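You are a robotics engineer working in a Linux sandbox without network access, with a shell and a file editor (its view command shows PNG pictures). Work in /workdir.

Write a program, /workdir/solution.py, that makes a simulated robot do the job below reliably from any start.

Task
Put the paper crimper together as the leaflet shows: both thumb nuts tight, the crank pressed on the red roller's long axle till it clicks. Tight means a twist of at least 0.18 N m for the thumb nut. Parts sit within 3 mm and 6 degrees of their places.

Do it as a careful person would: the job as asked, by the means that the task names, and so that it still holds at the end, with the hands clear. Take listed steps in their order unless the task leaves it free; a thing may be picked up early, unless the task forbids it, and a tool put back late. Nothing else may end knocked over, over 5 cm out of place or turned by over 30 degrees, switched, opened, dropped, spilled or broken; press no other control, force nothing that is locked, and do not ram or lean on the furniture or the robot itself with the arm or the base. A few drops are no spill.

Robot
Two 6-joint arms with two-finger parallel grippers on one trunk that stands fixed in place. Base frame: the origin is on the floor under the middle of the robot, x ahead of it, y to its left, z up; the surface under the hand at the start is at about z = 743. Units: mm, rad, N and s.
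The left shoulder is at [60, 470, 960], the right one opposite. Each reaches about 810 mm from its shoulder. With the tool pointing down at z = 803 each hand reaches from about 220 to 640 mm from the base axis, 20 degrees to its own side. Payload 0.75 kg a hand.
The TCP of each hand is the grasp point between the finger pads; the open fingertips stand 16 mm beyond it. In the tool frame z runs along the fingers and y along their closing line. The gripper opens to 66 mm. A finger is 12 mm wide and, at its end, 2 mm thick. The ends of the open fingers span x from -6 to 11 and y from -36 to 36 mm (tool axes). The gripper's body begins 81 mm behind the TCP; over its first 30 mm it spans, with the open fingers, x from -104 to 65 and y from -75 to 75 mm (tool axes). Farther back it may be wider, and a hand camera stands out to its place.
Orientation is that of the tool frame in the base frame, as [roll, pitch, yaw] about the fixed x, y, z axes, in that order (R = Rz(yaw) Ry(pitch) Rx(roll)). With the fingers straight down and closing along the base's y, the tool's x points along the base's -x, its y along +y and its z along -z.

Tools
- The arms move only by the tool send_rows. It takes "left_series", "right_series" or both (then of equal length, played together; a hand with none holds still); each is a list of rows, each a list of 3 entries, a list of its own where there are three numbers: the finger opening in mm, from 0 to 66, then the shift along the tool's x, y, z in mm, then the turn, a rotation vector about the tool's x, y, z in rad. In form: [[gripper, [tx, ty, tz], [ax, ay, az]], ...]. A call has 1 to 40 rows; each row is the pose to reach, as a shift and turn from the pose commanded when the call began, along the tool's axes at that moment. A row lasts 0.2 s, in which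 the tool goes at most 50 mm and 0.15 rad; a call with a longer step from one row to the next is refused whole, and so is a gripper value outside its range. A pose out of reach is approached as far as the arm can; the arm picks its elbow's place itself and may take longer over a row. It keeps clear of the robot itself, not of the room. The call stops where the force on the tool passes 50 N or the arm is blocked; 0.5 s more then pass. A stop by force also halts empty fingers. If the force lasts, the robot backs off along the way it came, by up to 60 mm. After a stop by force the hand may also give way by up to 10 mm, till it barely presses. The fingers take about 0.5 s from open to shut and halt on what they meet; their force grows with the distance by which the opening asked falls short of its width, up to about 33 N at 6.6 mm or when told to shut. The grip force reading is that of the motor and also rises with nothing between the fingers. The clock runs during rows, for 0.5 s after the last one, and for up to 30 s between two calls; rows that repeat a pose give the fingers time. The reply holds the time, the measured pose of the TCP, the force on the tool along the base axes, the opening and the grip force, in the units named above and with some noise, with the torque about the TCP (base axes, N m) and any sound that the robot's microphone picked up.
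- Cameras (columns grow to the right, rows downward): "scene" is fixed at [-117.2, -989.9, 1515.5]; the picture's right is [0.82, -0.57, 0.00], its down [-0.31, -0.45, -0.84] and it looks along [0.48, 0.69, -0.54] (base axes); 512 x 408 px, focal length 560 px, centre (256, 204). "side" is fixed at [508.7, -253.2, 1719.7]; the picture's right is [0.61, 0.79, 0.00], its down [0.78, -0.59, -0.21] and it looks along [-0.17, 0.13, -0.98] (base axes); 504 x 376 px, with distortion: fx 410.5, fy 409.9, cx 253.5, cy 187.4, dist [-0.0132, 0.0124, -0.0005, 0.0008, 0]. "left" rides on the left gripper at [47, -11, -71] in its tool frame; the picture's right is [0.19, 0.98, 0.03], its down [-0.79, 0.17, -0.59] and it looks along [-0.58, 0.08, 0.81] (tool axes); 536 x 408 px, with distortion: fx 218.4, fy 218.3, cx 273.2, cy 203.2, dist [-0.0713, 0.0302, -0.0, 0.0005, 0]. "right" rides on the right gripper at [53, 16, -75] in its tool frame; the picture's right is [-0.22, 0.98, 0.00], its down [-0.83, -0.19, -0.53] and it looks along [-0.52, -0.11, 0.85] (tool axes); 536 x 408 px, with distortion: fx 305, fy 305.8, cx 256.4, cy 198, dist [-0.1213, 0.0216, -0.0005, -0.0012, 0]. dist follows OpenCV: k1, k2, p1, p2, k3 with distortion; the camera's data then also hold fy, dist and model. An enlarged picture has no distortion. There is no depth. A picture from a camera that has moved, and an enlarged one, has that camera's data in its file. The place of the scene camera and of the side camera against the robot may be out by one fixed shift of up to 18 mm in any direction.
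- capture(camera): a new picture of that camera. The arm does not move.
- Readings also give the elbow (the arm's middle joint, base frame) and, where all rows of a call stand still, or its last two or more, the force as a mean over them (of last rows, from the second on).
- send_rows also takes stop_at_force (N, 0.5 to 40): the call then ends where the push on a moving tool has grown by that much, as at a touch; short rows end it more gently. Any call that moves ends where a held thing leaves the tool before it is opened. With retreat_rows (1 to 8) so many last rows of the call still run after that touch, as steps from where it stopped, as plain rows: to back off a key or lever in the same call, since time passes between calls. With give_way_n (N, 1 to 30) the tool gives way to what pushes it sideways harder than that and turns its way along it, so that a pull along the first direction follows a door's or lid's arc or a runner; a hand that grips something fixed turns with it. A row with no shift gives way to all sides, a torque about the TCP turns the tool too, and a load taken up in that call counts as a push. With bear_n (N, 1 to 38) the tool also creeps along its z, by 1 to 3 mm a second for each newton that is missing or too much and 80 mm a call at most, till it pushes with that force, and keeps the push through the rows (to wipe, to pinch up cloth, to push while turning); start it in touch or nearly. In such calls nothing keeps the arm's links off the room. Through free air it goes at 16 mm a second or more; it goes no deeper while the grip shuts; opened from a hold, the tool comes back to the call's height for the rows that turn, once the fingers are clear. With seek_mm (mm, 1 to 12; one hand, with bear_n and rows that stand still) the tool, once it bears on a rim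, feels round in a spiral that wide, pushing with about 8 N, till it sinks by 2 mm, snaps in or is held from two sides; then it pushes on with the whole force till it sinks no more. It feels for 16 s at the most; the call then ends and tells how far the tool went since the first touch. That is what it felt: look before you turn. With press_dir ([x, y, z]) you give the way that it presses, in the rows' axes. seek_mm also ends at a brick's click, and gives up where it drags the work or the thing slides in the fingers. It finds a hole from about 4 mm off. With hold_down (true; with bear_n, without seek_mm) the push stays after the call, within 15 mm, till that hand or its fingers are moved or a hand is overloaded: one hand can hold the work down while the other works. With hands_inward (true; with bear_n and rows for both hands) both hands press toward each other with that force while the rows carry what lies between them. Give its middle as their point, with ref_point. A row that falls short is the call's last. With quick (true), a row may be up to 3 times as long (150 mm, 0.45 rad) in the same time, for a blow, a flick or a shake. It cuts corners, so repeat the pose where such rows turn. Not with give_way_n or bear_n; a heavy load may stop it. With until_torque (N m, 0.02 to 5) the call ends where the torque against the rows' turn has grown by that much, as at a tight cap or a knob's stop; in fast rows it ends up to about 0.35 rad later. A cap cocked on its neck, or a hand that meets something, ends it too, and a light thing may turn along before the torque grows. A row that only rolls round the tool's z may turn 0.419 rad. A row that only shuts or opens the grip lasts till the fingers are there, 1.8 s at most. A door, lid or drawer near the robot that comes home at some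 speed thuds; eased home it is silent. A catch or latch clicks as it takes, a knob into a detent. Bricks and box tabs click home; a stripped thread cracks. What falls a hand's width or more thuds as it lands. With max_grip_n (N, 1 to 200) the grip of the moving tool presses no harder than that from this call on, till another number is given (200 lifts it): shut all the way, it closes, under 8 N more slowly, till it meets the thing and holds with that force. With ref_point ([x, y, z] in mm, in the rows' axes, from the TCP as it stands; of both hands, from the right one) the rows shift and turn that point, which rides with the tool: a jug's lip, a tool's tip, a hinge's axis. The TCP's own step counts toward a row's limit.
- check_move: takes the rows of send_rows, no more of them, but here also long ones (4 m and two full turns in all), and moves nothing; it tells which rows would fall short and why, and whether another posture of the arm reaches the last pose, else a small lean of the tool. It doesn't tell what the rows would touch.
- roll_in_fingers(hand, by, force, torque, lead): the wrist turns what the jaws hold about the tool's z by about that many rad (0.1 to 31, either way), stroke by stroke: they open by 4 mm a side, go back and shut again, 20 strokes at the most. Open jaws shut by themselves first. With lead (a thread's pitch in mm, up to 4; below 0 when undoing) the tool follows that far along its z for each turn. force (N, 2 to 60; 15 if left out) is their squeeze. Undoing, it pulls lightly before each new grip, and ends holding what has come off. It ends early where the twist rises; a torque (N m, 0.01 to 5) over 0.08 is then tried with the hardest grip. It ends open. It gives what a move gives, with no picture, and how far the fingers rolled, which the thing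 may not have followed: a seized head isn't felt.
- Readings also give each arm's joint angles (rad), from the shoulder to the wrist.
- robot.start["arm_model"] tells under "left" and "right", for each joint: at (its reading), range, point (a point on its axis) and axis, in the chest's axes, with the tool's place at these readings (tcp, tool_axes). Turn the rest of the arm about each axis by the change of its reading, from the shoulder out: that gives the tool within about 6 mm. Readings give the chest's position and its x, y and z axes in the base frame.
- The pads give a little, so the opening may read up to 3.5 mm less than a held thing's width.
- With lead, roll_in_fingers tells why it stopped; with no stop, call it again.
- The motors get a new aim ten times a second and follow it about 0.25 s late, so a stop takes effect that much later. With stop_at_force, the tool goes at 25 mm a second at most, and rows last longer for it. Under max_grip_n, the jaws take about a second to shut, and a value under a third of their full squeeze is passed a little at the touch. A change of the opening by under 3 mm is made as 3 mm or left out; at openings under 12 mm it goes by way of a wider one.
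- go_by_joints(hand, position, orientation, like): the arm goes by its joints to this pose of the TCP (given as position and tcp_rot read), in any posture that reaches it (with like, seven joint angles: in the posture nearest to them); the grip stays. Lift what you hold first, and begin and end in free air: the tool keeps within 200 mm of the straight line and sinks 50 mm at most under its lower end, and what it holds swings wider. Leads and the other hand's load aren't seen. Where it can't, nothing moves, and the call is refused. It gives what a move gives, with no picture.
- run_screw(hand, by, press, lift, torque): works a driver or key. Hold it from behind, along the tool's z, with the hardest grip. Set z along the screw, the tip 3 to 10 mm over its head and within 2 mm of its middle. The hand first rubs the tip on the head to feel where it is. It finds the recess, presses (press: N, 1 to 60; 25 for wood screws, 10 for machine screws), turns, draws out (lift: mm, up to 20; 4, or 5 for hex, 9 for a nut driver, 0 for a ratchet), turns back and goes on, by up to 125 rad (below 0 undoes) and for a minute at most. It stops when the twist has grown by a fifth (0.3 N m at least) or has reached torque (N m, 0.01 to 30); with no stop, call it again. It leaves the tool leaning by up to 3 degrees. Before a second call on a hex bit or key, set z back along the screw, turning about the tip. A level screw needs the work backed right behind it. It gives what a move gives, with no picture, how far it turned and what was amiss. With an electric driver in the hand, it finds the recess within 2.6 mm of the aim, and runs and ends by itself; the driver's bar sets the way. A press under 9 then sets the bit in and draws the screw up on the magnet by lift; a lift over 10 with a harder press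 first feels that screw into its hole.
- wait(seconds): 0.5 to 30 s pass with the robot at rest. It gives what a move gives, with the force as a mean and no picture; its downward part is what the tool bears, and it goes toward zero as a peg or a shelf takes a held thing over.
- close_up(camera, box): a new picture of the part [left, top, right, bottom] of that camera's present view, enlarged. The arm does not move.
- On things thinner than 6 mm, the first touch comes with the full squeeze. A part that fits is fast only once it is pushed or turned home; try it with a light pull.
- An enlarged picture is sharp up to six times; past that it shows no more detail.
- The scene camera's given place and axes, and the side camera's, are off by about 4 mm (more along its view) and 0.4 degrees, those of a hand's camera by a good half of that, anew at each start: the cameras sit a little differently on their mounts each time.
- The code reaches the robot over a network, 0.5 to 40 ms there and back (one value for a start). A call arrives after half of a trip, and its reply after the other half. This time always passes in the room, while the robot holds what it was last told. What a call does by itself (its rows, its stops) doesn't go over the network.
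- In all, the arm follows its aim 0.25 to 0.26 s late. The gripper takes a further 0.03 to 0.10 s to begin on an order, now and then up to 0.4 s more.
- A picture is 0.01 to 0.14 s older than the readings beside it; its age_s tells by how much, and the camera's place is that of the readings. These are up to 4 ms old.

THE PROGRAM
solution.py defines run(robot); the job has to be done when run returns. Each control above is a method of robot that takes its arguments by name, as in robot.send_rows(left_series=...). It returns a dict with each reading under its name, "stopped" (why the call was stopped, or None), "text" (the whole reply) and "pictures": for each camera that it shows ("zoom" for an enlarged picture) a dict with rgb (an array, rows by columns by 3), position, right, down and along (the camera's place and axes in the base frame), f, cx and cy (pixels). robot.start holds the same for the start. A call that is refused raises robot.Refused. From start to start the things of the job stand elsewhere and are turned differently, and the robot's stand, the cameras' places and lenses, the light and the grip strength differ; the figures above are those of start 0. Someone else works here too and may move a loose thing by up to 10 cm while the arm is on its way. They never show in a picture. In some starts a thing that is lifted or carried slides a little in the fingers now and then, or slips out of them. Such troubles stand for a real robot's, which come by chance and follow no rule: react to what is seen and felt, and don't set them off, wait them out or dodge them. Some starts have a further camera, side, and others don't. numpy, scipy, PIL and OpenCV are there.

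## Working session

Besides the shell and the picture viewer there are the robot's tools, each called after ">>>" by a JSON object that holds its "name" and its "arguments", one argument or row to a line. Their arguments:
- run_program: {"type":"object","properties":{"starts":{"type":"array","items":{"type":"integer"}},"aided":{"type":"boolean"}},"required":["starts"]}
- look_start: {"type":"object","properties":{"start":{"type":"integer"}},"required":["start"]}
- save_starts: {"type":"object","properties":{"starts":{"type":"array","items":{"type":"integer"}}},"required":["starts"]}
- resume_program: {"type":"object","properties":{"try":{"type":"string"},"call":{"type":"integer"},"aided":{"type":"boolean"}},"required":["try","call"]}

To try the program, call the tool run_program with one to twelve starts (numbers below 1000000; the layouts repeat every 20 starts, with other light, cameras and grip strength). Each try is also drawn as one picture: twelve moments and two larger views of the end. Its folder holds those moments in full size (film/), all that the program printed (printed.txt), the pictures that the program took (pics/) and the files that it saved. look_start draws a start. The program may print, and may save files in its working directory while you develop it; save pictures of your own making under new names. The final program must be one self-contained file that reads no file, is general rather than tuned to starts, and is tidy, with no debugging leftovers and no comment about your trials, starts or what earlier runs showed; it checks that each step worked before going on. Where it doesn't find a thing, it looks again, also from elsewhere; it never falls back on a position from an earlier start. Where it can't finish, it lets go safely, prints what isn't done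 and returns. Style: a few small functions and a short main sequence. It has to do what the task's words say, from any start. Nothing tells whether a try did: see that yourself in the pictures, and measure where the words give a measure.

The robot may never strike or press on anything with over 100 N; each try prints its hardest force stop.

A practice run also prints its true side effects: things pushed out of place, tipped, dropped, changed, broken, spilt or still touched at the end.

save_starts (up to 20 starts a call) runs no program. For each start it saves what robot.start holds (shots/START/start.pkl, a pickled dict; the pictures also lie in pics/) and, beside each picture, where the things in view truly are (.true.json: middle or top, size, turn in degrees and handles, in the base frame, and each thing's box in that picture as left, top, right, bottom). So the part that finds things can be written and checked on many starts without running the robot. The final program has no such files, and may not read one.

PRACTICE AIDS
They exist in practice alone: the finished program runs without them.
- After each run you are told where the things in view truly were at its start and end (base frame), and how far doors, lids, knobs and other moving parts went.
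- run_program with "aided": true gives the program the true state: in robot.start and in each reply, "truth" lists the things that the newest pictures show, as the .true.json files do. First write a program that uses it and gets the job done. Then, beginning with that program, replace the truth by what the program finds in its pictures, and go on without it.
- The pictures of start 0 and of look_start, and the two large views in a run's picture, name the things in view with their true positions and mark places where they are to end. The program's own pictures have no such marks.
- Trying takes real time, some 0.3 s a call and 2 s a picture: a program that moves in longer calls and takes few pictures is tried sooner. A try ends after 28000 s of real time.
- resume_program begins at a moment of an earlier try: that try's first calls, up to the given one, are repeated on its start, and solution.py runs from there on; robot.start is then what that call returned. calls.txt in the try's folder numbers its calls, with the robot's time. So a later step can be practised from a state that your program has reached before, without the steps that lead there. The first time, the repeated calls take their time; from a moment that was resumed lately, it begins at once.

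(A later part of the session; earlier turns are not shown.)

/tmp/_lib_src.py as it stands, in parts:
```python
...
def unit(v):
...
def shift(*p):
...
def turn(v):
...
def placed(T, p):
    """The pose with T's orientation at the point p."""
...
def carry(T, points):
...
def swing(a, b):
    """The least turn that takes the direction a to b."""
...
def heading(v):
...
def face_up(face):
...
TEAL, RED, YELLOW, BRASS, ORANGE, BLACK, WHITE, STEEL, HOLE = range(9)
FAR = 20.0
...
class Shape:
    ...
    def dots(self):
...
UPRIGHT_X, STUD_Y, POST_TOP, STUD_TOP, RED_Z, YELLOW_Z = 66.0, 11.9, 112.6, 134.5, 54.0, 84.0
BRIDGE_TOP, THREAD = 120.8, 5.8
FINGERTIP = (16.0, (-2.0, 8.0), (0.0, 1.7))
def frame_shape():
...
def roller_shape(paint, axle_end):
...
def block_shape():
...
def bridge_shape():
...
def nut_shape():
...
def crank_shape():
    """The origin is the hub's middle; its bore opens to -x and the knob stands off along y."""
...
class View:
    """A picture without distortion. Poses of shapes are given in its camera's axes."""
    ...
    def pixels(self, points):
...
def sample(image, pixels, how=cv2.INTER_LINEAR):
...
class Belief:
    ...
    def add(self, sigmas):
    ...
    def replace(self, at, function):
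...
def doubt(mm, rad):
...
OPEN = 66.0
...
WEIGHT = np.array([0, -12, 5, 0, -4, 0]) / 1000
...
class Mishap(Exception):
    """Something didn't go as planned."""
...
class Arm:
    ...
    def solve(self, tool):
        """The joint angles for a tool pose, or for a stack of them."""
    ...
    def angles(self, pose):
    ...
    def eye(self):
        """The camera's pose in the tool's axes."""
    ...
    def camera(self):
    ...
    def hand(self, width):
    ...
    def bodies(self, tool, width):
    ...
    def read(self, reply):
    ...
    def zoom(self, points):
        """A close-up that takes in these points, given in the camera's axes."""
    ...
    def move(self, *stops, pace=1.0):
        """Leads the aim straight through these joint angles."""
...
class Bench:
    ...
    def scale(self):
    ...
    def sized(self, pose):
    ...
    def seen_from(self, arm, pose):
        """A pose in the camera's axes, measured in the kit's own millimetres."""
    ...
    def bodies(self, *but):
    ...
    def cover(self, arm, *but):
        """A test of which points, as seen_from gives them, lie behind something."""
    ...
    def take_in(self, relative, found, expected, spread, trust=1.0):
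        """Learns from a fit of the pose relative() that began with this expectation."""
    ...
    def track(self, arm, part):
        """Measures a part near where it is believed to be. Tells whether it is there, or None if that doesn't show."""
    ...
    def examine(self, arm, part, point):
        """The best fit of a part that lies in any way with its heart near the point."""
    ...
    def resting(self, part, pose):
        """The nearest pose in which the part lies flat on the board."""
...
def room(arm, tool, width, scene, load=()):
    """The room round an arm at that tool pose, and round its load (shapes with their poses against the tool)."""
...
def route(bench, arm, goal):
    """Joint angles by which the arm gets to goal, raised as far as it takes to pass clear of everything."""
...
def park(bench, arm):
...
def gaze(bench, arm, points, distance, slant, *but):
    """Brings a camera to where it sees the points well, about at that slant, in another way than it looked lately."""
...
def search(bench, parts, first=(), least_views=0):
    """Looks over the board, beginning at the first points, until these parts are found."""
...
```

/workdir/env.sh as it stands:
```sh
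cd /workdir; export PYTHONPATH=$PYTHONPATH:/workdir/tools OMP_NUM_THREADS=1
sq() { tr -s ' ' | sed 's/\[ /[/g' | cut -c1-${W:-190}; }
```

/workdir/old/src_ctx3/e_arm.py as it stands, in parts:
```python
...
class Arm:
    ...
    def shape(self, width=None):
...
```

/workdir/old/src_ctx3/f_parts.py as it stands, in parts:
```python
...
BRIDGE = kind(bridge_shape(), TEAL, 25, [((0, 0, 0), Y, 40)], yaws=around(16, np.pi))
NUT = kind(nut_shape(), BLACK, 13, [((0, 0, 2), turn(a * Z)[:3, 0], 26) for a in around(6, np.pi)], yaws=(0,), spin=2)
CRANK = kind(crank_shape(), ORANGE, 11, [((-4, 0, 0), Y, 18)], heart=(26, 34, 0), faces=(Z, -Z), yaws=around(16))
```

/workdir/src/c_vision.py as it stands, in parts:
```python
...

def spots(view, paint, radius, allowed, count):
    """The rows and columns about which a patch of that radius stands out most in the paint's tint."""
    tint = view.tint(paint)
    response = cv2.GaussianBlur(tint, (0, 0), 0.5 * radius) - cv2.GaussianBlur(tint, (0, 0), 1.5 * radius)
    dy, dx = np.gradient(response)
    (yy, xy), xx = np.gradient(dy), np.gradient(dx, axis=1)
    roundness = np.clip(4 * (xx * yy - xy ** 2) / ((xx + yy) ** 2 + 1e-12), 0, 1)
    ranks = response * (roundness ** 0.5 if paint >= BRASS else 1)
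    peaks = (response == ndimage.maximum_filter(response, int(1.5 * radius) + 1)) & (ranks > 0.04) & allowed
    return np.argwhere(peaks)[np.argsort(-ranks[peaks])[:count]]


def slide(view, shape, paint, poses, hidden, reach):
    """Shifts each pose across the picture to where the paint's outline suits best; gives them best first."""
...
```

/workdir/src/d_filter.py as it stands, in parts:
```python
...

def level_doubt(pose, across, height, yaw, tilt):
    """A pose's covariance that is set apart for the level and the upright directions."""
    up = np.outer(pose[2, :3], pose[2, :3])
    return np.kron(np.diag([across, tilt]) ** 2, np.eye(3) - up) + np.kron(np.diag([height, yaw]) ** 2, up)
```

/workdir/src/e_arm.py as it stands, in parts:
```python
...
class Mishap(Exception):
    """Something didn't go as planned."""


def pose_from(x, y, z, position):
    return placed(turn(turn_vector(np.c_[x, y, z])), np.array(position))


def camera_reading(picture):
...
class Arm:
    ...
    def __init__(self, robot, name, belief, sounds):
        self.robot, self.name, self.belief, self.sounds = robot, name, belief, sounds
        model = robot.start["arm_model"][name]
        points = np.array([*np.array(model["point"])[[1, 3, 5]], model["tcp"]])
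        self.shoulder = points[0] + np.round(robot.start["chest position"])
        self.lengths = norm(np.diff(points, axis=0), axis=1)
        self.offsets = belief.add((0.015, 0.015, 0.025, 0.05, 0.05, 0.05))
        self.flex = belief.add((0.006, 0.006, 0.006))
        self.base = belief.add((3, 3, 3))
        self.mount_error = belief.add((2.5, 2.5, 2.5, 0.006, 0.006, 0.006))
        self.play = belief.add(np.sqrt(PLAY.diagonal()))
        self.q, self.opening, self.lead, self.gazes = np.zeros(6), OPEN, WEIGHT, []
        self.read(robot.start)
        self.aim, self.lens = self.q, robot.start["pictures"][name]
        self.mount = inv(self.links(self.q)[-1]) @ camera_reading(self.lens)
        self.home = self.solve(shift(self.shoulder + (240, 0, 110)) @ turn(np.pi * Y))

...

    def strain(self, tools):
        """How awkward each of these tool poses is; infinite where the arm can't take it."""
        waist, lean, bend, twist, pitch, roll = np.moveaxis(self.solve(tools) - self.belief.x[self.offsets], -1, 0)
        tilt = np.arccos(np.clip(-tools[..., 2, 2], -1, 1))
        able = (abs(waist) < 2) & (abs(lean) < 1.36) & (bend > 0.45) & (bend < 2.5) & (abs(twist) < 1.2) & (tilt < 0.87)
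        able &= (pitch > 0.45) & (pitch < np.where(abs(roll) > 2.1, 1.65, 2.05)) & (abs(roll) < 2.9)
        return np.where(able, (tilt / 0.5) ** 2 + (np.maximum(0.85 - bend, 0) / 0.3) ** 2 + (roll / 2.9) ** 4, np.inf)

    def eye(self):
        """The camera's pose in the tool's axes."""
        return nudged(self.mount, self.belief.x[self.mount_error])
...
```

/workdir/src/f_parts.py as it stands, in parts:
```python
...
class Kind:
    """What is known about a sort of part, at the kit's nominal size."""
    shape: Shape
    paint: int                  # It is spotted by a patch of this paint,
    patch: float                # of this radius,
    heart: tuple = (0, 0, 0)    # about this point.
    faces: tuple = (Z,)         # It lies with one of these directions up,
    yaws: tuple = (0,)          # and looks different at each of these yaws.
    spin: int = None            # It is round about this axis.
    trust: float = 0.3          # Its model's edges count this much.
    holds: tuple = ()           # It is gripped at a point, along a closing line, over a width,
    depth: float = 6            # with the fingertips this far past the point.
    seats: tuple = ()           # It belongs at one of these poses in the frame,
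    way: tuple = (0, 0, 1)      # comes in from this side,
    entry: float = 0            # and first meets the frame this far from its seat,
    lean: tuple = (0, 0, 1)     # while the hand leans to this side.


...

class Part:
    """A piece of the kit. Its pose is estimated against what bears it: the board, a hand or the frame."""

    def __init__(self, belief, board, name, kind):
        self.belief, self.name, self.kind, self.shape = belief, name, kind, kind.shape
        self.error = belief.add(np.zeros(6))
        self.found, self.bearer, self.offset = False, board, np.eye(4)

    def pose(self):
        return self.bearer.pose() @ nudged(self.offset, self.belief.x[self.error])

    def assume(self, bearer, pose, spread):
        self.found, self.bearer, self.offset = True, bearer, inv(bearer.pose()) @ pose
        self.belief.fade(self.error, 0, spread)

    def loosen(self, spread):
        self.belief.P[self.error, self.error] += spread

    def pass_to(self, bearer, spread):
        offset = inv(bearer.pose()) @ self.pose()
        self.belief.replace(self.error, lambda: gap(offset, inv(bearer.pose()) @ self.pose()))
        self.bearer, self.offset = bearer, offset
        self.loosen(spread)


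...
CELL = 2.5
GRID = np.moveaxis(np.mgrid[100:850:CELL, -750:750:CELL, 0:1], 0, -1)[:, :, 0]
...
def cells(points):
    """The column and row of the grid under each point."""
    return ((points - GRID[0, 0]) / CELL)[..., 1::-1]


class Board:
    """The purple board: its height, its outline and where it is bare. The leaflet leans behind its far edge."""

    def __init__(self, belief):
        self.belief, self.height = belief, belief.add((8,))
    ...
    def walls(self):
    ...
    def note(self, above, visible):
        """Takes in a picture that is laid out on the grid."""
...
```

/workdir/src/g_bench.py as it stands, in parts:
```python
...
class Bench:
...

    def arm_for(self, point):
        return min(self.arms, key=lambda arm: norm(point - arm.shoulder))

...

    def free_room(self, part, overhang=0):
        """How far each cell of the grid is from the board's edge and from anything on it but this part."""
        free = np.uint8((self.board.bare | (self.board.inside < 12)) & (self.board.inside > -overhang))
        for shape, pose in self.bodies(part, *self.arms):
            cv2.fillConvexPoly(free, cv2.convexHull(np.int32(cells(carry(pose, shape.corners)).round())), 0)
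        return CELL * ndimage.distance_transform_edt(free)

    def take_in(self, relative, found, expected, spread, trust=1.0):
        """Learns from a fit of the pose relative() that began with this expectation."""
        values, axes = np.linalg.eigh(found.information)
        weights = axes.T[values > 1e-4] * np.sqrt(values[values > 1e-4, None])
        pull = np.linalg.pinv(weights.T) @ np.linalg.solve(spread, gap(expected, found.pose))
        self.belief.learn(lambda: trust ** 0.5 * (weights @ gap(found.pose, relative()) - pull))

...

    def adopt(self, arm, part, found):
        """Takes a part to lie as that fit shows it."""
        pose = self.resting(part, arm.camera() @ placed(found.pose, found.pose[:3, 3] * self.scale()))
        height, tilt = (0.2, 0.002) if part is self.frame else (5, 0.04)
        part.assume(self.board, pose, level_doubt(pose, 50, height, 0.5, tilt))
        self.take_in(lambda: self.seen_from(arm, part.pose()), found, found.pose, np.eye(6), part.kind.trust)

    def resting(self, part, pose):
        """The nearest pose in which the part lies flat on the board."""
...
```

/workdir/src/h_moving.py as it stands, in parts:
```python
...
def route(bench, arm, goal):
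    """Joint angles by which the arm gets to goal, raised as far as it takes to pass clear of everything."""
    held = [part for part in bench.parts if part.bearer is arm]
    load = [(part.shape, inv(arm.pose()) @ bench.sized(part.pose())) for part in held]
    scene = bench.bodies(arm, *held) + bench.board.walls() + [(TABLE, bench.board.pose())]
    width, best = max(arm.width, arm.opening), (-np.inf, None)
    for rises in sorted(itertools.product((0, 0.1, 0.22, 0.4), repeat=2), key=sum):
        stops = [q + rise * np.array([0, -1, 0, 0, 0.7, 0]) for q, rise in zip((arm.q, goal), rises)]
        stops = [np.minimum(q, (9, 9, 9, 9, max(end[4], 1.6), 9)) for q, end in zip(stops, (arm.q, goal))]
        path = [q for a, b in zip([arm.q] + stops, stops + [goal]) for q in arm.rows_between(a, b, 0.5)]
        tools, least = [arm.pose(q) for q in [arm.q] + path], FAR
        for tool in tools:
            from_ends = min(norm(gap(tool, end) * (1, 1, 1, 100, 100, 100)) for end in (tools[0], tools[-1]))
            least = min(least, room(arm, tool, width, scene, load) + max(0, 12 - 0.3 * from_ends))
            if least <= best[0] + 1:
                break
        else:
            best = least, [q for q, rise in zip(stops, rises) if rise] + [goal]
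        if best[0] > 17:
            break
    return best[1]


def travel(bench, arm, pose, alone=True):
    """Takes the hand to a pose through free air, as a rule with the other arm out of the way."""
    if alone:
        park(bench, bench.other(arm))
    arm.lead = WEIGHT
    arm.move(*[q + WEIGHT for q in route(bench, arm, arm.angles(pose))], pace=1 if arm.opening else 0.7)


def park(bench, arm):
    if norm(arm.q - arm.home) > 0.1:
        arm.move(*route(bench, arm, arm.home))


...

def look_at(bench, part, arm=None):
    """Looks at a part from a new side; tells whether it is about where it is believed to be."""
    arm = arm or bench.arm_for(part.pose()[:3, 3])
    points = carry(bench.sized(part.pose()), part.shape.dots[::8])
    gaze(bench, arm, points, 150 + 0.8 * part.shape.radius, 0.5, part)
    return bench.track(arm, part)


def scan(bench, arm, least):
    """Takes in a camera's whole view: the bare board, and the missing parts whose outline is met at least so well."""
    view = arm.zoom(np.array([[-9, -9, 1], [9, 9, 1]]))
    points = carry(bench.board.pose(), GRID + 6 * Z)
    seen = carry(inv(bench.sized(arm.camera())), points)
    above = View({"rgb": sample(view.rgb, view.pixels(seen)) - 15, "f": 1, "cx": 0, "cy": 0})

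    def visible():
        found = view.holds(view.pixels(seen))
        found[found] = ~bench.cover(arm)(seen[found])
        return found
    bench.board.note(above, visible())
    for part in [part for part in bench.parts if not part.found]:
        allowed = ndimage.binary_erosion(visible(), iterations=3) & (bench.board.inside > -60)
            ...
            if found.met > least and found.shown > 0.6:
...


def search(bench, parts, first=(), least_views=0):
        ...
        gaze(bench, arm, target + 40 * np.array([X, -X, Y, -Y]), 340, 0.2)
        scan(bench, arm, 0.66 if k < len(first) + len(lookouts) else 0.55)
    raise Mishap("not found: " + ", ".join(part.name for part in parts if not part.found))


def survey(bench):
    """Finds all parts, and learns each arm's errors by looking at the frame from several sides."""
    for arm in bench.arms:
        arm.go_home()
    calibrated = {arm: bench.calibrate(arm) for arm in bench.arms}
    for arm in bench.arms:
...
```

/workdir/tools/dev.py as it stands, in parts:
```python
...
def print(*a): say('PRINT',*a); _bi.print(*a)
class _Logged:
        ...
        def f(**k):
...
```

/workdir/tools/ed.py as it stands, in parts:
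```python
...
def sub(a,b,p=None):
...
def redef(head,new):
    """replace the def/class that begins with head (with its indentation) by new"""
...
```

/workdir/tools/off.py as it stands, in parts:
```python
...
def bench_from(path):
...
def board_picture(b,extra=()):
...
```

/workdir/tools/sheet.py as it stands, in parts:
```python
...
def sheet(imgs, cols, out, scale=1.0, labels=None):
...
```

View /workdir/view/a.png

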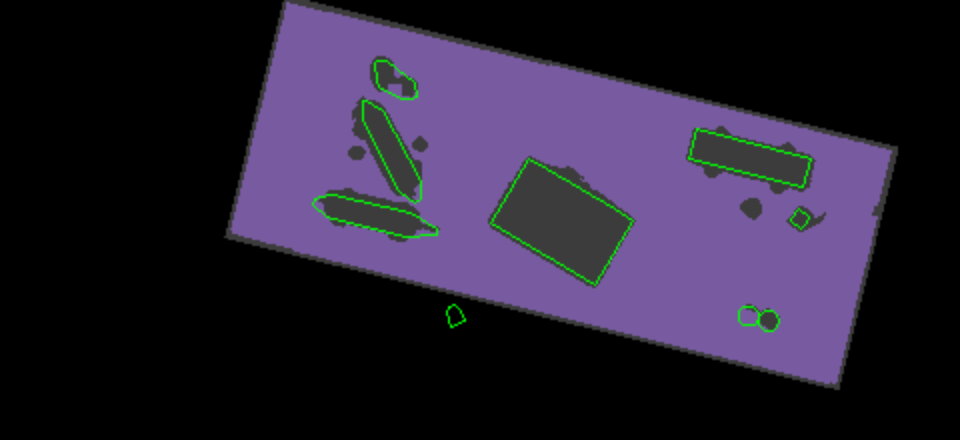

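```bash
. /workdir/env.sh; cat > /tmp/p.py <<'E'
from ed import *
redef('def spots(','''
def spots(view, paint, radius, allowed, count):
    """The rows and columns about which a patch of that radius stands out most in the paint's tint."""
    tint = view.tint(paint)
    tint = np.maximum(tint, np.median(tint[allowed]) + 0.15)
    response = cv2.GaussianBlur(tint, (0, 0), 0.5 * radius) - cv2.GaussianBlur(tint, (0, 0), 1.5 * radius)
    dy, dx = np.gradient(response)
    (yy, xy), xx = np.gradient(dy), np.gradient(dx, axis=1)
    roundness = np.clip(4 * (xx * yy - xy ** 2) / ((xx + yy) ** 2 + 1e-12), 0, 1)
    ranks = response * (roundness ** 0.5 if paint >= BRASS else 1)
    peaks = (response == ndimage.maximum_filter(response, int(1.5 * radius) + 1)) & (ranks > 0.06) & allowed
    return [tuple(cell) for cell in np.argwhere(peaks)[np.argsort(-ranks[peaks])[:count]]]
''')
redef('def level_doubt(','''
def axial_doubt(axis, across, along, spin, tilt):
    """A pose's covariance that sets one of its directions apart."""
    own = np.outer(axis, axis)
    return np.kron(np.diag([across, tilt]) ** 2, np.eye(3) - own) + np.kron(np.diag([along, spin]) ** 2, own)


def level_doubt(pose, across, height, yaw, tilt):
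    return axial_doubt(pose[2, :3], across, height, yaw, tilt)
''')
sub('''    """Something didn't go as planned."""
''','''    """Something didn't go as planned."""


def expect(condition, otherwise):
    if not condition:
        raise Mishap(otherwise)
''')
redef('    def strain(','''
    def strain(self, tools):
        """How awkward each of these tool poses is; infinite where the arm can't take it."""
        waist, lean, bend, twist, pitch, roll = np.moveaxis(self.solve(tools) - self.belief.x[self.offsets], -1, 0)
        tilt = np.arccos(np.clip(-tools[..., 2, 2], -1, 1))
        able = (abs(waist) < 2) & (abs(lean) < 1.45) & (bend > 0.4) & (bend < 2.5) & (abs(twist) < 1.25) & (tilt < 0.9)
        able &= (pitch > 0.3) & (pitch < np.where(abs(roll) > 2.1, 1.65, 2.05)) & (abs(roll) < 2.85)
        singular = (np.maximum(0.85 - bend, 0) / 0.3) ** 2 + (np.maximum(0.55 - pitch, 0) / 0.2) ** 2
        return np.where(able, (tilt / 0.5) ** 2 + singular + (roll / 2.9) ** 4, np.inf)
''')
sub('''self.q, self.opening, self.lead, self.gazes = np.zeros(6), OPEN, WEIGHT, []''','''self.q, self.opening, self.lead, self.gazes, self.haven = np.zeros(6), OPEN, WEIGHT, [], None''')
s=open('src/f_parts.py').read()
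a=s.index('    holds: tuple'); b=s.index('class Part:')
s=s[:a]+'''    holds: tuple = ()           # It is gripped at a point, along a closing line, over a width, at a toll,
    depth: float = 6            # with the fingertips this far past the point.
    seats: tuple = ()           # It belongs at one of these poses in the frame,
    way: tuple = (0, 0, 1)      # comes in from this side
    entry: float = 0            # and first meets the frame this far from its seat.
    leans: tuple = ((0,), (0,))  # There the hand has room with these slopes along the frame's x and y.


def turned(pose, axis, count):
    return [pose @ turn(angle * axis) for angle in around(count)]


def round_holds(places, width, count, most):
    """Holds on a cylinder about x, with closing lines up to most steps off the level."""
    return [((x, 0, 0), turn(2 * np.pi * k / count * X)[:3, 1], width, abs(x - places[0]) / 10)
            for x in places for k in range(-most, most + 1)]


ROUGH = 4.0  # The toll of a hold that serves to carry a part but not to fit it.
FRAME = Kind(frame_shape(), TEAL, 45, (0, 0, 30), yaws=around(24), trust=1,
             holds=[((x, 0, 66), Y, 36.6, 0) for x in (-UPRIGHT_X, UPRIGHT_X)])
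RED_ROLLER = Kind(roller_shape(RED, 94), RED, 18, yaws=around(24), spin=0, trust=0.15,
                  holds=round_holds((0, -12, 12), 30, 30, 3), depth=7, seats=turned(shift(RED_Z * Z), X, 30),
                  entry=POST_TOP + 4 - RED_Z, leans=((-0.2, 0, 0.2), (0.45,)))
YELLOW_ROLLER = Kind(roller_shape(YELLOW, 74.6), YELLOW, 18, yaws=around(12, np.pi), spin=0, trust=0.15,
                     holds=round_holds((0,), 30, 30, 3), depth=7,
                     seats=[T for end in turned(shift(YELLOW_Z * Z), Z, 2) for T in turned(end, X, 30)],
                     entry=POST_TOP + 4 - YELLOW_Z, leans=((-0.36, 0, 0.36), (-0.2, 0.2)))
BLOCK = Kind(block_shape(), BRASS, 11, faces=(Z, X, Y, -Z, -X, -Y), yaws=around(16), trust=0.7,
             holds=[((0, 0, 8), X, 18.5, 0), ((0, 0, 0), Z, 24.4, 0), ((6, 0, 3), Y, 17.7, ROUGH), ((-6, 0, 3), Y, 17.7, ROUGH),
                    ((0, 0, 3), unit(Y + X), 25, ROUGH), ((0, 0, 3), unit(Y - X), 25, ROUGH)],
             seats=turned(shift(UPRIGHT_X, 0, POST_TOP - 12.15), Z, 2), entry=24.4, leans=((0,), (-0.5, 0, 0.5)))
BRIDGE = Kind(bridge_shape(), TEAL, 25, yaws=around(16, np.pi), holds=[((0, 0, 0), Y, 40, 0), ((0, 0, 6), Y, 40, 2)], depth=7,
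              seats=turned(shift((POST_TOP + 4.1) * Z), Z, 2), entry=STUD_TOP - POST_TOP, leans=((-0.5, 0, 0.5), (0,)))
NUT = Kind(nut_shape(), BLACK, 13, faces=(Z, -Z, X), yaws=around(8), spin=2,
           holds=[((0, 0, z), turn(angle * Z)[:3, 0], 26, toll) for z, toll in ((2, 0), (-1.5, 2)) for angle in around(2, np.pi)],
           seats=turned(shift(UPRIGHT_X, STUD_Y, BRIDGE_TOP + THREAD + 7), Z, 12), entry=STUD_TOP - BRIDGE_TOP - THREAD)
CRANK = Kind(crank_shape(), ORANGE, 11, (26, 34, 0), (Z, -Z), around(16), trust=0.2,
             holds=round_holds((-4.5,), 18, 24, 2), depth=4.5, seats=turned(shift(88, 0, RED_Z), X, 24),
             way=(1, 0, 0), entry=16.5, leans=((0.58,), (-0.3, 0, 0.3)))


'''.replace("around(2, np.pi)],","around(6, np.pi)],")+s[b:]
open('src/f_parts.py','w').write(s)
redef('    def arm_for(','''
    def held_by(self, arm):
        return [part for part in self.parts if part.bearer is arm]

    def arm_for(self, point):
        """The nearest arm with an empty hand."""
        return min(self.arms, key=lambda arm: (len(self.held_by(arm)), norm(point - arm.shoulder)))
''')
sub('held = [part for part in bench.parts if part.bearer is arm]','held = bench.held_by(arm)')
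redef('    def free_room(','''
    def free_room(self, part, overhang=0):
        """How far each cell of the grid is from the board's edge and from anything on it but this part."""
        def footprint(other):
            return cv2.convexHull(np.int32(cells(carry(self.sized(other.pose()), other.shape.corners)).round()))
        free = np.uint8(self.board.bare | (self.board.inside < 12))
        if part.bearer is self.board:
            cv2.polylines(cv2.fillConvexPoly(free, footprint(part), 1), [footprint(part)], True, 1, 7)
        for other in self.parts:
            if other.found and other.bearer is self.board and other is not part:
                cv2.fillConvexPoly(free, footprint(other), 0)
        return CELL * ndimage.distance_transform_edt(free & (self.board.inside > -overhang))
''')
redef('    def adopt(','''
    def adopt(self, arm, part, found):
        """Takes a part to lie as that fit shows it. The bridge may lie on rests, and anything beside the board lies lower."""
        pose = self.resting(part, arm.camera() @ placed(found.pose, found.pose[:3, 3] * self.scale()))
        flat = part is self.frame or part is not self.bridge and lookup(self.board.inside, pose[:3, 3]) > 15
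        part.assume(self.board, pose, level_doubt(pose, 50, 0.3 if flat else 6, 0.5, 0.003 if flat else 0.04))
        self.take_in(lambda: self.seen_from(arm, part.pose()), found, found.pose, np.eye(6), 0.2 * part.kind.trust)
''')
sub('''    return ((points - GRID[0, 0]) / CELL)[..., 1::-1]
''','''    return ((points - GRID[0, 0]) / CELL)[..., 1::-1]


def lookup(chart, points):
    column, row = np.moveaxis(cells(points).round().astype(int), -1, 0)
    return chart[np.clip(row, 0, len(chart) - 1), np.clip(column, 0, len(chart.T) - 1)]
''')
redef('def travel(','''
def travel(bench, arm, pose, alone=True):
    """Takes the hand through free air to a pose, its haven for the work that follows; as a rule with the other arm parked."""
    if alone:
        park(bench, bench.other(arm))
    arm.lead, arm.haven = WEIGHT, None
    arm.move(*[q + WEIGHT for q in route(bench, arm, arm.angles(pose))], pace=0.7 if bench.held_by(arm) else 1)
    arm.haven = pose
''')
sub('''        arm.move(*route(bench, arm, arm.home))''','''        arm.haven = None
        arm.move(*route(bench, arm, arm.home))''')
redef('def look_at(','''
def look_at(bench, part, arm=None):
    """Looks at a part from a new side; tells whether it is about where it is believed to be."""
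    arm = arm or bench.arm_for(part.pose()[:3, 3])
    points = carry(bench.sized(part.pose()), part.shape.dots[::8])
    gaze(bench, arm, points, 150 + 0.8 * part.shape.radius, 0.5 if part is bench.frame else 0.85, part)
    return bench.track(arm, part)
''')
redef('def scan(','''
def scan(bench, arm, parts, keen=False):
    """Takes in a camera's whole view: the bare board, and those of the parts that are missing and show from above."""
    view = arm.zoom(np.array([[-9, -9, 1], [9, 9, 1]]))
    points = carry(bench.board.pose(), GRID + 6 * Z)
    seen = carry(inv(bench.sized(arm.camera())), points)
    above = View({"rgb": sample(view.rgb, view.pixels(seen)) - 15, "f": 1, "cx": 0, "cy": 0})

    def visible():
        found = view.holds(view.pixels(seen)) & (unit(arm.camera()[:3, 3] - points)[..., 2] > 0.72)
        found[found] = ~bench.cover(arm)(seen[found])
        return found
    bench.board.note(above, visible())
    tried = set()
    for part in [part for part in parts if not part.found]:
        allowed = ndimage.binary_erosion(visible(), iterations=2) & (bench.board.inside > (-150 if keen else -50))
        for cell in spots(above, part.kind.paint, part.kind.patch / CELL, allowed, 3) if allowed.any() else ():
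            if not part.found and (part.kind, cell) not in tried:
                tried.add((part.kind, cell))
                found = bench.examine(arm, part, points[cell])
                if found.met > (0.5 if keen else 0.56) and found.shown > (0.45 if keen else 0.7):
                    bench.adopt(arm, part, found)
''')
sub('''        scan(bench, arm, 0.66 if k < len(first) + len(lookouts) else 0.55)''','''        scan(bench, arm, parts, keen=k >= len(first) + len(lookouts))''')
sub('''    for arm in bench.arms:
        scan(bench, arm, 0.7)
    search(bench, [bench.frame], [(420, -60)])''','''    search(bench, [bench.frame], [(420, -60), (420, -280), (420, 60)])''')
E
python /tmp/p.py
cat > src/i_planning.py <<'E'
# ---------------------------------------------------------------------------------------------------- planning

JAW_ROOM, SEAT_ROOM, HOVER = 14.0, 6.0, 45.0
REGRASP = 6.0
YAW_STEPS, STRIDE = 24, 5


def grasps(bench, part):
    """Tool poses against the part, with the widths that they grip and their tolls."""
    kind, found = part.kind, []
    for (point, axis, width, toll), angle, flip in itertools.product(kind.holds, around(36), around(2)):
        tool = shift(bench.scale() * np.array(point)) @ swing(Y, axis) @ turn(angle * Y) @ turn(flip * Z)
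        if min(tool[:3, 2] @ face for face in kind.faces) < -0.6:
            found.append((tool @ shift(-2.5, 0, kind.depth - FINGERTIP[0]), bench.scale() * width, toll))
    return [np.array(column) for column in zip(*found)]


def free_seats(bench, part):
    """The part's seats in the frame. Twins have theirs on opposite sides, and either may take either."""
    twins = [other for other in bench.parts if other.kind is part.kind and other is not part]
    taken = [twin.offset[0, 3] for twin in twins if twin.bearer is bench.frame]
    seats = [side @ placed(seat, bench.scale() * seat[:3, 3]) for side in turned(np.eye(4), Z, 1 + len(twins)) for seat in part.kind.seats]
    return np.array([seat for seat in seats if all(x * seat[0, 3] < 0 for x in taken)])


def free_places(bench, part):
    """Poses in which the part can be set down on the board."""
    free = bench.free_room(part)
    points = GRID[free > min(part.shape.radius + 22, 0.9 * free.max())]
    anchors = [(300, y) for y in (-110, 0, 110)] + [(x, side * y) for x, y in ((320, 330), (470, 220)) for side in (-1, 1)]
    chosen = np.unique([points[norm(points[:, :2] - anchor, axis=1).argmin()] for anchor in anchors], axis=0)
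    return np.array([bench.resting(part, shift(point) @ turn(yaw * Z) @ face_up(face))
                     for point in chosen for yaw in around(12) for face in part.kind.faces])


def effort(arm, tools, lifts):
    """How awkward it is to work at these tool poses, coming in against lifts. The arm pushes poorly round its waist."""
    hover = tools.copy()
    hover[..., :3, 3] += lifts
    sideways = (unit(np.cross(Z, tools[..., :3, 3] - arm.shoulder)) * unit(lifts)).sum(-1)
    return 0.6 * arm.strain(tools) + 0.2 * (arm.strain(hover) + arm.strain(tools @ shift(-HOVER * Z))) + (sideways / 0.25) ** 2


def footing(bench, part, poses, tools, widths):
    """The cost of where the open fingertips come down: not into the board, and rather not on anything unknown."""
    corners = np.array([[(x, side * (width + JAW_ROOM) / 2, FINGERTIP[0], 1) for x in FINGERTIP[1] for side in (-1, 1)] for width in widths])
    tips = (corners @ np.swapaxes(poses[:, None] @ tools, -1, -2))[..., :3]
    board = bench.board.pose()[2, 3]
    lowest = min(board, carry(bench.sized(part.pose()), part.shape.corners)[:, 2].min())
    unknown = (lookup(bench.free_room(part), tips) < 4) & (tips[..., 2] < board + 10)
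    sunk = tips[..., 2] < np.where(lookup(bench.board.inside, tips) > 0, board, lowest) + 0.5
    return np.where(sunk.any(-1), np.inf, 2 * unknown.any(-1))


def crowding(arm, tool, width, lift, scene):
    """The cost of the room that is left round a hand which comes in against lift and leaves backward."""
    least = FAR
    for there in [shift(d * unit(lift)) @ tool for d in (0, 10, 5, 20, 40)] + [tool @ shift(-d * Z) for d in (10, 25, HOVER)]:
        least = min(least, room(arm, there, width, scene))
        if least < 0:
            return np.inf
    return (max(0, 8 - least) / 4) ** 2


def easiest_chain(costs, count):
    """The links (pose, grip) by which a part gets from the first pose to a seat; the poses from count on are seats."""
    value = np.where(np.arange(len(costs)) < count, np.inf, 0)
    for _ in range(5):
        holding = (costs + value[:, None]).min(0)
        value[1:count] = (costs[1:count] + holding).min(1) + REGRASP
    expect(np.isfinite(costs[0] + holding).any(), "no hand can take the part to its seat")
    links, at = [], 0
    while at < count:
        grip = (costs[at] + holding).argmin()
        links += [(at, grip), ((costs[:, grip] + value).argmin(), grip)]
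        at = links[-1][0]
    return links


def plan(bench, part):
    """The first move on the part's easiest way to its seat: straight there, or to a place where it can be gripped anew."""
    tools, widths, tolls = grasps(bench, part)
    rests, seats, frame = np.array([part.pose(), *free_places(bench, part)]), free_seats(bench, part), bench.frame.pose()
    poses, count = np.vstack([rests, frame @ seats]), len(rests)
    lifts = np.array([HOVER * Z] * count + [frame[:3, :3] @ part.kind.way * (part.kind.entry + HOVER)] * len(seats))
    extras = tolls + np.vstack([footing(bench, part, rests, tools, widths), [np.where(tolls < ROUGH, 0, np.inf)] * len(seats)])
    costs = np.hstack([effort(arm, poses[:, None] @ tools, lifts[:, None]) + extras for arm in bench.arms])
    scene, checked = bench.bodies(part, *bench.arms) + bench.board.walls(), np.zeros(costs.shape, bool)
    hands = np.tile((poses[:, None] @ tools @ (7, 31, 53, 1))[..., :3], (1, 2, 1))
    while True:
        links = easiest_chain(costs, count)
        for at, grip in [link for link in links if not checked[link]][:1]:
            (side, k), alike = divmod(grip, len(tools)), abs(hands - hands[at, grip]).max(-1) < 0.01
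            width = widths[k] + (JAW_ROOM if at < count and (at or part.bearer is bench.board) else SEAT_ROOM)
            costs[alike] += crowding(bench.arms[side], poses[at] @ tools[k], width, lifts[at], scene)
            checked |= alike
            break
        else:
            goal, (side, k) = links[1][0], divmod(links[1][1], len(tools))
            return SimpleNamespace(arm=bench.arms[side], grasp=tools[k], width=widths[k], rough=tolls[k] >= ROUGH,
                                   place=poses[goal], seat=seats[goal - count] if goal >= count else None)
E
cat > exp/t18.py <<'E'
from off import *
import lib
b=bench_from(sys.argv[1]); b.nuts[1].offset[:2,3]=(465,-337)
cr=lib.crowding; ec=lib.easiest_chain; N=[0,0]
def c2(*a): N[0]+=1; return cr(*a)
def e2(c,n): L=ec(c,n); N[1]=[(int(a),round(c[a,g],1)) for a,g in L]; return L
lib.crowding=c2; lib.easiest_chain=e2
b.frame.assume(b.board,b.board.pose()@shift(400,-75,0)@turn(2.1*Z),doubt(0,0))
for p in [b.red,b.yellow,*b.blocks,b.bridge,*b.nuts,b.crank]:
  for k in range(4):
    t=time.time(); N[0]=0
    try: m=plan(b,p)
    except Mishap as e: print(p.name,e,N[0],round(time.time()-t,1)); p.assume(b.frame,b.frame.pose()@free_seats(b,p)[0],doubt(0,0)); break
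    print(p.name,m.arm.name,N,round(time.time()-t,1),'lean',-(p.pose()@m.grasp)[:2,2],-((m.place if m.seat is None else m.seat)@m.grasp)[:2,2],m.place[:2,3].round())
    p.assume(b.board if m.seat is None else b.frame,m.place,doubt(0,0))
    if m.seat is not None: break
E
python exp/t18.py runs/017_start65/snap_close.pkl | sq
```

```text
red roller no hand can take the part to its seat 423 3.2
yellow roller left [2, [(0, 0.7), (92, 1.3)]] 0.1 lean [-0.39 0.02] [0.34 -0. ] [400. -75.]
first block right [15, [(0, 0.0), (505, 1.6)]] 1.3 lean [0.01 -0.01] [-0. 0.] [369. -21.]
second block right [26, [(0, 8.2), (19, 7.0), (19, 0.0), (506, 1.9)]] 1.5 lean [-0.61 -0.22] [0. 0.77] [315. -298.]
second block right [10, [(0, 0.0), (506, 1.9)]] 1.1 lean [-0. 0.] [0. 0.] [431. -129.]
bridge right [2, [(0, 2.0), (61, 2.0)]] 0.1 lean [-0.02 0.01] [-0. -0.] [400. -75.]
first nut right [2, [(0, 0.0), (267, 0.0)]] 0.7 lean [0.02 0. ] [0. 0.] [441. -123.]
second nut right [2, [(0, 0.0), (263, 0.0)]] 0.6 lean [0.01 0.03] [-0. 0.] [359. -27.]
crank no hand can take the part to its seat 0 0.1
```

```bash
. /workdir/env.sh; cat > exp/t19.py <<'E'
from off import *
b=bench_from('runs/017_start65/snap_close.pkl'); a=b.left
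b.frame.assume(b.board,b.board.pose()@shift(400,-75,0)@turn(2.1*Z),doubt(0,0)); F=b.frame.pose(); s=b.scale()
scene=[(FRAME.shape,b.sized(F))]
for depth in(7,3):
  for lean in(0,12,24,36,48):
    T=F@shift(RED_Z*s*Z)@turn(-np.radians(lean)*X)@turn(np.pi*Y)@shift(-2.5,0,depth-16)
    print(depth,lean,[[round(room(a,shift(d*Z)@T,30*s+e,scene),1) for d in(0,5,10,20,40)] for e in(0,6)])
p=b.crank; G,W,t=grasps(b,p); print(p.pose()[:3,3],heading(p.pose()[:3,0]),heading(p.pose()[:3,3]-a.shoulder),norm((p.pose()[:3,3]-a.shoulder)[:2]))
e=effort(a,p.pose()@G,45*Z); f=footing(b,p,p.pose()[None],G,W)[0]; print(e[e<99],f[e<99])
S=F@free_seats(b,p); e=effort(a,S[:,None]@G,F[:3,0]*60); print((e<99).sum())
E
python exp/t19.py | sq
```

```text
7 0 [[-2.8, -3.0, -1.0, 3.1, 20.0], [-0.6, -0.5, -0.3, 1.8, 20.0]]
7 12 [[-1.9, -0.9, 0.2, 5.1, 20.0], [-1.7, -0.9, -0.1, 5.7, 20.0]]
7 24 [[0.5, 0.5, 0.5, 8.5, 20.0], [-2.2, -0.9, -0.7, 9.4, 20.0]]
7 36 [[2.2, 1.1, 2.4, 11.6, 20.0], [-0.5, -0.2, 3.2, 11.6, 20.0]]
7 48 [[3.0, 2.9, 4.7, 12.9, 20.0], [0.3, 1.7, 6.2, 12.9, 20.0]]
3 0 [[-3.0, -1.4, 0.7, 6.0, 20.0], [-0.0, -0.3, -0.6, 6.0, 20.0]]
3 12 [[-0.3, 0.7, 1.8, 9.2, 20.0], [-1.9, -1.1, 0.5, 9.9, 20.0]]
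3 24 [[2.2, 2.1, 3.9, 12.4, 20.0], [-0.6, -0.3, 3.0, 13.4, 20.0]]
3 36 [[3.8, 3.5, 4.9, 15.4, 20.0], [1.1, 2.3, 6.6, 15.6, 20.0]]
3 48 [[4.6, 6.5, 7.5, 16.9, 20.0], [3.5, 4.6, 9.9, 16.9, 20.0]]
[610.5 87.27 755.63] 0.043721690629245365 -0.6075203753009395 670.4676673577726
[1.5 2.32 1.95 2.59 2.48 2.58 1.34 1.64 1.54 1.82 3.08 3.07 2.16 2.26 2.65 2.64 3.93 3.92] [inf inf inf inf inf inf inf inf inf inf 0. 0. 0. 0. 0. 0. inf inf]
380
```

```bash
. /workdir/env.sh; cat > /tmp/p.py <<'E'
from ed import *
sub('''    sunk = tips[..., 2] < np.where(lookup(bench.board.inside, tips) > 0, board, lowest) + 0.5
    return np.where(sunk.any(-1), np.inf, 2 * unknown.any(-1))''','''    height = (tips[..., 2] - np.where(lookup(bench.board.inside, tips) > 0, board, lowest)).min(-1)
    return np.where(height < -1.5, np.inf, np.maximum(1.5 - height, 0) ** 2 + 1.5 * unknown.any(-1))''')
sub("holds=round_holds((0, -12, 12), 30, 30, 3), depth=7,","holds=round_holds((0, -12, 12), 30, 30, 3), depth=5,")
sub("width = widths[k] + (JAW_ROOM if at < count and (at or part.bearer is bench.board) else SEAT_ROOM)","width = widths[k] + JAW_ROOM * (at < count if at else part.bearer is bench.board)")
sub("((0, 0, 3), unit(Y + X), 25, ROUGH), ((0, 0, 3), unit(Y - X), 25, ROUGH)","((0, 0, 3), unit(Y + X), 25, 1.5 * ROUGH), ((0, 0, 3), unit(Y - X), 25, 1.5 * ROUGH)")
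E
python /tmp/p.py; sed -i 's/^for p in \[b.red/b.crank.assume(b.board,b.resting(b.crank,b.crank.pose()),doubt(0,0))\nfor p in [b.red/' exp/t18.py;  python exp/t18.py runs/017_start65/snap_close.pkl | sq
```

```text
red roller left [49, [(0, 0.8), (89, 5.6)]] 0.6 lean [-0.08 -0.33] [0.34 0.38] [400. -75.]
yellow roller left [2, [(0, 0.7), (92, 1.3)]] 0.1 lean [-0.39 0.02] [0.34 -0. ] [400. -75.]
first block right [15, [(0, 0.0), (505, 1.8)]] 1.2 lean [0.01 -0.01] [-0. 0.] [369. -21.]
second block right [24, [(0, 7.7), (19, 7.0), (19, 0.0), (506, 1.8)]] 1.3 lean [-0.61 -0.22] [0. 0.77] [315. -298.]
second block right [8, [(0, 0.0), (506, 1.8)]] 0.9 lean [-0. 0.] [0. 0.] [431. -129.]
bridge right [2, [(0, 3.8), (61, 0.0)]] 0.1 lean [-0.02 0.01] [-0. -0.] [400. -75.]
first nut right [2, [(0, 0.0), (267, 0.0)]] 0.6 lean [0.02 0. ] [0. 0.] [441. -123.]
second nut right [2, [(0, 0.0), (263, 0.0)]] 0.6 lean [0.01 0.03] [-0. 0.] [359. -27.]
crank no hand can take the part to its seat 0 0.1
```

```bash
. /workdir/env.sh; cat > exp/t19.py <<'E'
from off import *
b=bench_from('runs/017_start65/snap_close.pkl'); a=b.left
b.frame.assume(b.board,b.board.pose()@shift(400,-75,0)@turn(2.1*Z),doubt(0,0)); F=b.frame.pose(); s=b.scale()
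p=b.crank; print(p.pose()[2],b.board.pose()[2,3]); p.assume(b.board,b.resting(p,p.pose()),doubt(0,0))
G,W,t=grasps(b,p)
e=effort(a,p.pose()@G,45*Z); f=footing(b,p,p.pose()[None],G,W)[0]; print(np.flatnonzero(e<99),e[e<99],f[e<99])
S=F@free_seats(b,p); e=effort(a,S[:,None]@G,F[:3,0]*60); print(np.flatnonzero((e<99).any(0)))
P=free_places(b,p); e=effort(a,P[:,None]@G,45*Z)+footing(b,p,P,G,W); print(np.flatnonzero((e<99).any(0)))
E
python exp/t19.py | sq
```

```text
[-0.01 0.01 1. 755.63] 747.2572780117545
[14 15 16 50 51 52 53 54 55 92 93 94 95 96 97] [1.56 2.42 1.88 2.62 2.7 1.38 1.67 1.44 1.75 3.14 3.12 2.16 2.26 2.47 2.49] [inf inf inf inf inf inf inf inf 7.31 0.05 0. 0.01 0. 0. 0. ]
[0 1 18 19 20 21 22 23 24 25 30 31 32 33 34 35 36 37 58 59 60 61 62 63 64 65 74 75 76 77 78 79 80 81 102 103 104 105 106 107 108 109 118 119 120 121 122 123 124
 125 146 147 148 149 150 151 152 153 162 163 164 165 166 167 168 169 186 187 188 189 190 191 192 193 198 199 200 201 202 203]
[88 89 90 91 92 93 94 95 110 111 112 113 114 115 116 117]
```

```bash
. /workdir/env.sh; cat > /tmp/p.py <<'E'
from ed import *
redef('def free_places(','''
def free_places(bench, part):
    """Poses in which the part can be set down on the board, within easy reach of either arm or of both."""
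    anchors = [(300, y, 0) for y in (-110, 0, 110)] + [(x, side * y, 0) for x, y in ((320, 330), (470, 220)) for side in (-1, 1)]
    free, found = np.minimum(bench.free_room(part), bench.board.inside - 12), []
    points = GRID[::STRIDE, ::STRIDE][free[::STRIDE, ::STRIDE] > 25]
    expect(len(points), "there is no room on the board")
    for yaw, face in itertools.product(around(12), part.kind.faces):
        pose = turn(yaw * Z) @ face_up(face)
        rooms = lookup(free, points[:, None] + carry(pose, part.shape.dots[::10])).min(1)
        costs = norm(points[:, None] - anchors, axis=2) + 50 * np.maximum(25 - rooms, 0)[:, None]
        found += [bench.resting(part, placed(pose, point)) for point in points[np.unique(costs.argmin(0))]]
    return np.array(found)
''')
open('src/i_planning.py','a').write('''

def fitting_cost(bench, frames, part):
    """How awkward it is to fit a part, for each of these poses of the frame."""
    kind, costs = part.kind, []
    seat = bench.scale() * kind.seats[0][:3, 3] * ((-1, -1, 1) if part in (bench.blocks[1], bench.nuts[1]) else 1)
    leaning = [shift(seat) @ swing(Z, np.array([x, y, 1])) @ turn(np.pi * Y) @ shift(-10 * Z) for x, y in itertools.product(*kind.leans)]
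    tools = frames[:, None] @ np.array([tool for T in leaning for tool in turned(T, Z, 2)])
    for arm in bench.arms:
        cost = effort(arm, tools, (frames[:, None, :3, :3] @ kind.way) * (kind.entry + HOVER)).min(1)
        if kind not in (BLOCK, NUT) and norm((part.pose()[:3, 3] - arm.shoulder)[:2]) > 600:
            cost += REGRASP * (arm is not bench.arm_for(part.pose()[:3, 3]))
        if kind is CRANK:
            cost += (np.maximum(norm(carry(frames, HOLD_DOWN) - bench.other(arm).shoulder, axis=1) - 600, 0) / 40) ** 2
        costs.append(cost)
    return np.minimum(*costs)


def frame_tolls(bench):
    """The toll on passing through each pose (row, column, yaw) of a coarse grid, by how near the frame comes to things."""
    free, tolls = np.uint8(np.minimum(bench.free_room(bench.frame, overhang=25), 255)), []
    offsets = CELL * np.moveaxis(np.mgrid[-40:41, -40:41, 0:1], 0, -1)[:, :, 0] / bench.scale()
    for yaw in around(YAW_STEPS // 2, np.pi):
        foot = np.uint8((abs(carry(turn(-yaw * Z), offsets)) <= FRAME.shape.corners.max(0)).all(-1))
        rooms = cv2.erode(free, foot)[::STRIDE, ::STRIDE].astype(float)
        tolls.append((np.maximum(18 - rooms, 0) / 18) ** 2 + 6 * (rooms == 0))
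    return np.stack(tolls * 2, -1)


def frame_path(bench, parts):
    """Poses by which to slide the frame to where the first of these parts can be fitted, and the others if may be."""
    def costs(frames):
        return sum(np.minimum(fitting_cost(bench, frames, part), 50 if part is parts[0] else 12) for part in parts)

    def pose(cell):
        return bench.board.pose() @ shift(GRID[STRIDE * cell[0], STRIDE * cell[1]]) @ turn(around(YAW_STEPS)[cell[2]] * Z)
    now, tolls = bench.frame.pose(), frame_tolls(bench)
    ends = np.full(tolls.shape, 1000.0)
    firm = tolls < 0.5
    firm[1::2] = firm[:, 1::2] = False
    ends[firm] = costs(np.reshape([pose(cell) for cell in np.argwhere(firm)], (-1, 4, 4))) + 10 * tolls[firm]
    steps = np.moveaxis(np.mgrid[-1:2, -1:2, -1:2], 0, -1)
    lengths, value = norm(steps * (0.08, 0.08, 0.15), axis=-1), ends
    for _ in range(50):
        value = np.minimum(ends, tolls + ndimage.grey_erosion(value, structure=-lengths, mode="wrap") + 0.01)
    cell = np.r_[cells(now[:3, 3])[::-1] / STRIDE, heading(now[:3, 0]) / around(YAW_STEPS)[1]]
    cell, path = tuple(cell.round().astype(int) % value.shape), []
    while value[cell] < ends[cell]:
        neighbours = (cell + steps.reshape(-1, 3)) % value.shape
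        cell = tuple(neighbours[(value[tuple(neighbours.T)] + lengths.ravel()).argmin()])
        path.append(pose(cell))
    return path if ends[cell] + 4 < costs(now[None])[0] else []
''')
sub("YAW_STEPS, STRIDE = 24, 5\n","YAW_STEPS, STRIDE = 24, 5\nHOLD_DOWN = np.array([-35, 0, BRIDGE_TOP])\n")
E
python /tmp/p.py; python exp/t18.py runs/017_start65/snap_close.pkl | sq | tail -3
cat > exp/t20.py <<'E'
from off import *
ims=[]
for f in sys.argv[1:]:
    b=bench_from(f)
    if '017' in f: b.nuts[1].offset[:2,3]=(465,-337)
    parts=[b.red,b.yellow,*b.blocks,b.bridge,*b.nuts,b.crank]
    t=time.time(); P=frame_path(b,parts); E=(P or [b.frame.pose()])[-1]
    print(f[5:18],len(P),round(time.time()-t,1),E[:2,3].round(),round(np.degrees(heading(E[:3,0]))),np.array([fitting_cost(b,E[None],p)[0] for p in parts]).round(1))
    ims.append(board_picture(b,[(FRAME.shape,b.sized(T)) for T in P[::-3]]))
sheet(ims,min(3,len(ims)),'view/a.png',1,[f[5:18] for f in sys.argv[1:]])
E
python exp/t20.py runs/017_start65/snap_close.pkl | sq
```

```text
second nut right [2, [(0, 0.0), (247, 0.0)]] 0.5 lean [0.01 0.03] [-0. 0.] [359. -27.]
crank left [34, [(0, 2.5), (101, 1.1), (101, 0.5), (131, 2.4)]] 0.4 lean [-0.5 -0.02] [0. 0.5] [475. 250.]
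crank left [27, [(0, 0.5), (132, 2.4)]] 0.3 lean [-0. -0.34] [0.34 -0.24] [358. -3.]Traceback (most recent call last):
  File "/workdir/exp/t20.py", line 7, in <module>
    t=time.time(); P=frame_path(b,parts); E=(P or [b.frame.pose()])[-1]
                     ~~~~~~~~~~^^^^^^^^^
  File "/tmp/_lib_src.py", line 1202, in frame_path
    ends[firm] = costs(np.reshape([pose(cell) for cell in np.argwhere(firm)], (-1, 4, 4))) + 10 * tolls[firm]
                 ~~~~~^^^^^^^^^^^^^^^^^^^^^^^^^^^^^^^^^^^^^^^^^^^^^^^^^^^^^^^^^^^^^^^^^^^^
  File "/tmp/_lib_src.py", line 1194, in costs
    return sum(np.minimum(fitting_cost(bench, frames, part), 50 if part is parts[0] else 12) for part in parts)
  File "/tmp/_lib_src.py", line 1194, in <genexpr>
    return sum(np.minimum(fitting_cost(bench, frames, part), 50 if part is parts[0] else 12) for part in parts)
                          ~~~~~~~~~~~~^^^^^^^^^^^^^^^^^^^^^
  File "/tmp/_lib_src.py", line 1175, in fitting_cost
    cost += (np.maximum(norm(carry(frames, HOLD_DOWN) - bench.other(arm).shoulder, axis=1) - 600, 0) / 40) ** 2
                             ~~~~~^^^^^^^^^^^^^^^^^^^
  File "/tmp/_lib_src.py", line 49, in carry
    return points @ T[:3, :3].T + T[:3, 3]
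           ~~~~~~~~~~~~~~~~~~~~~^~~~~~~~~~
ValueError: operands could not be broadcast together with shapes (4,3) (3,4) 
```

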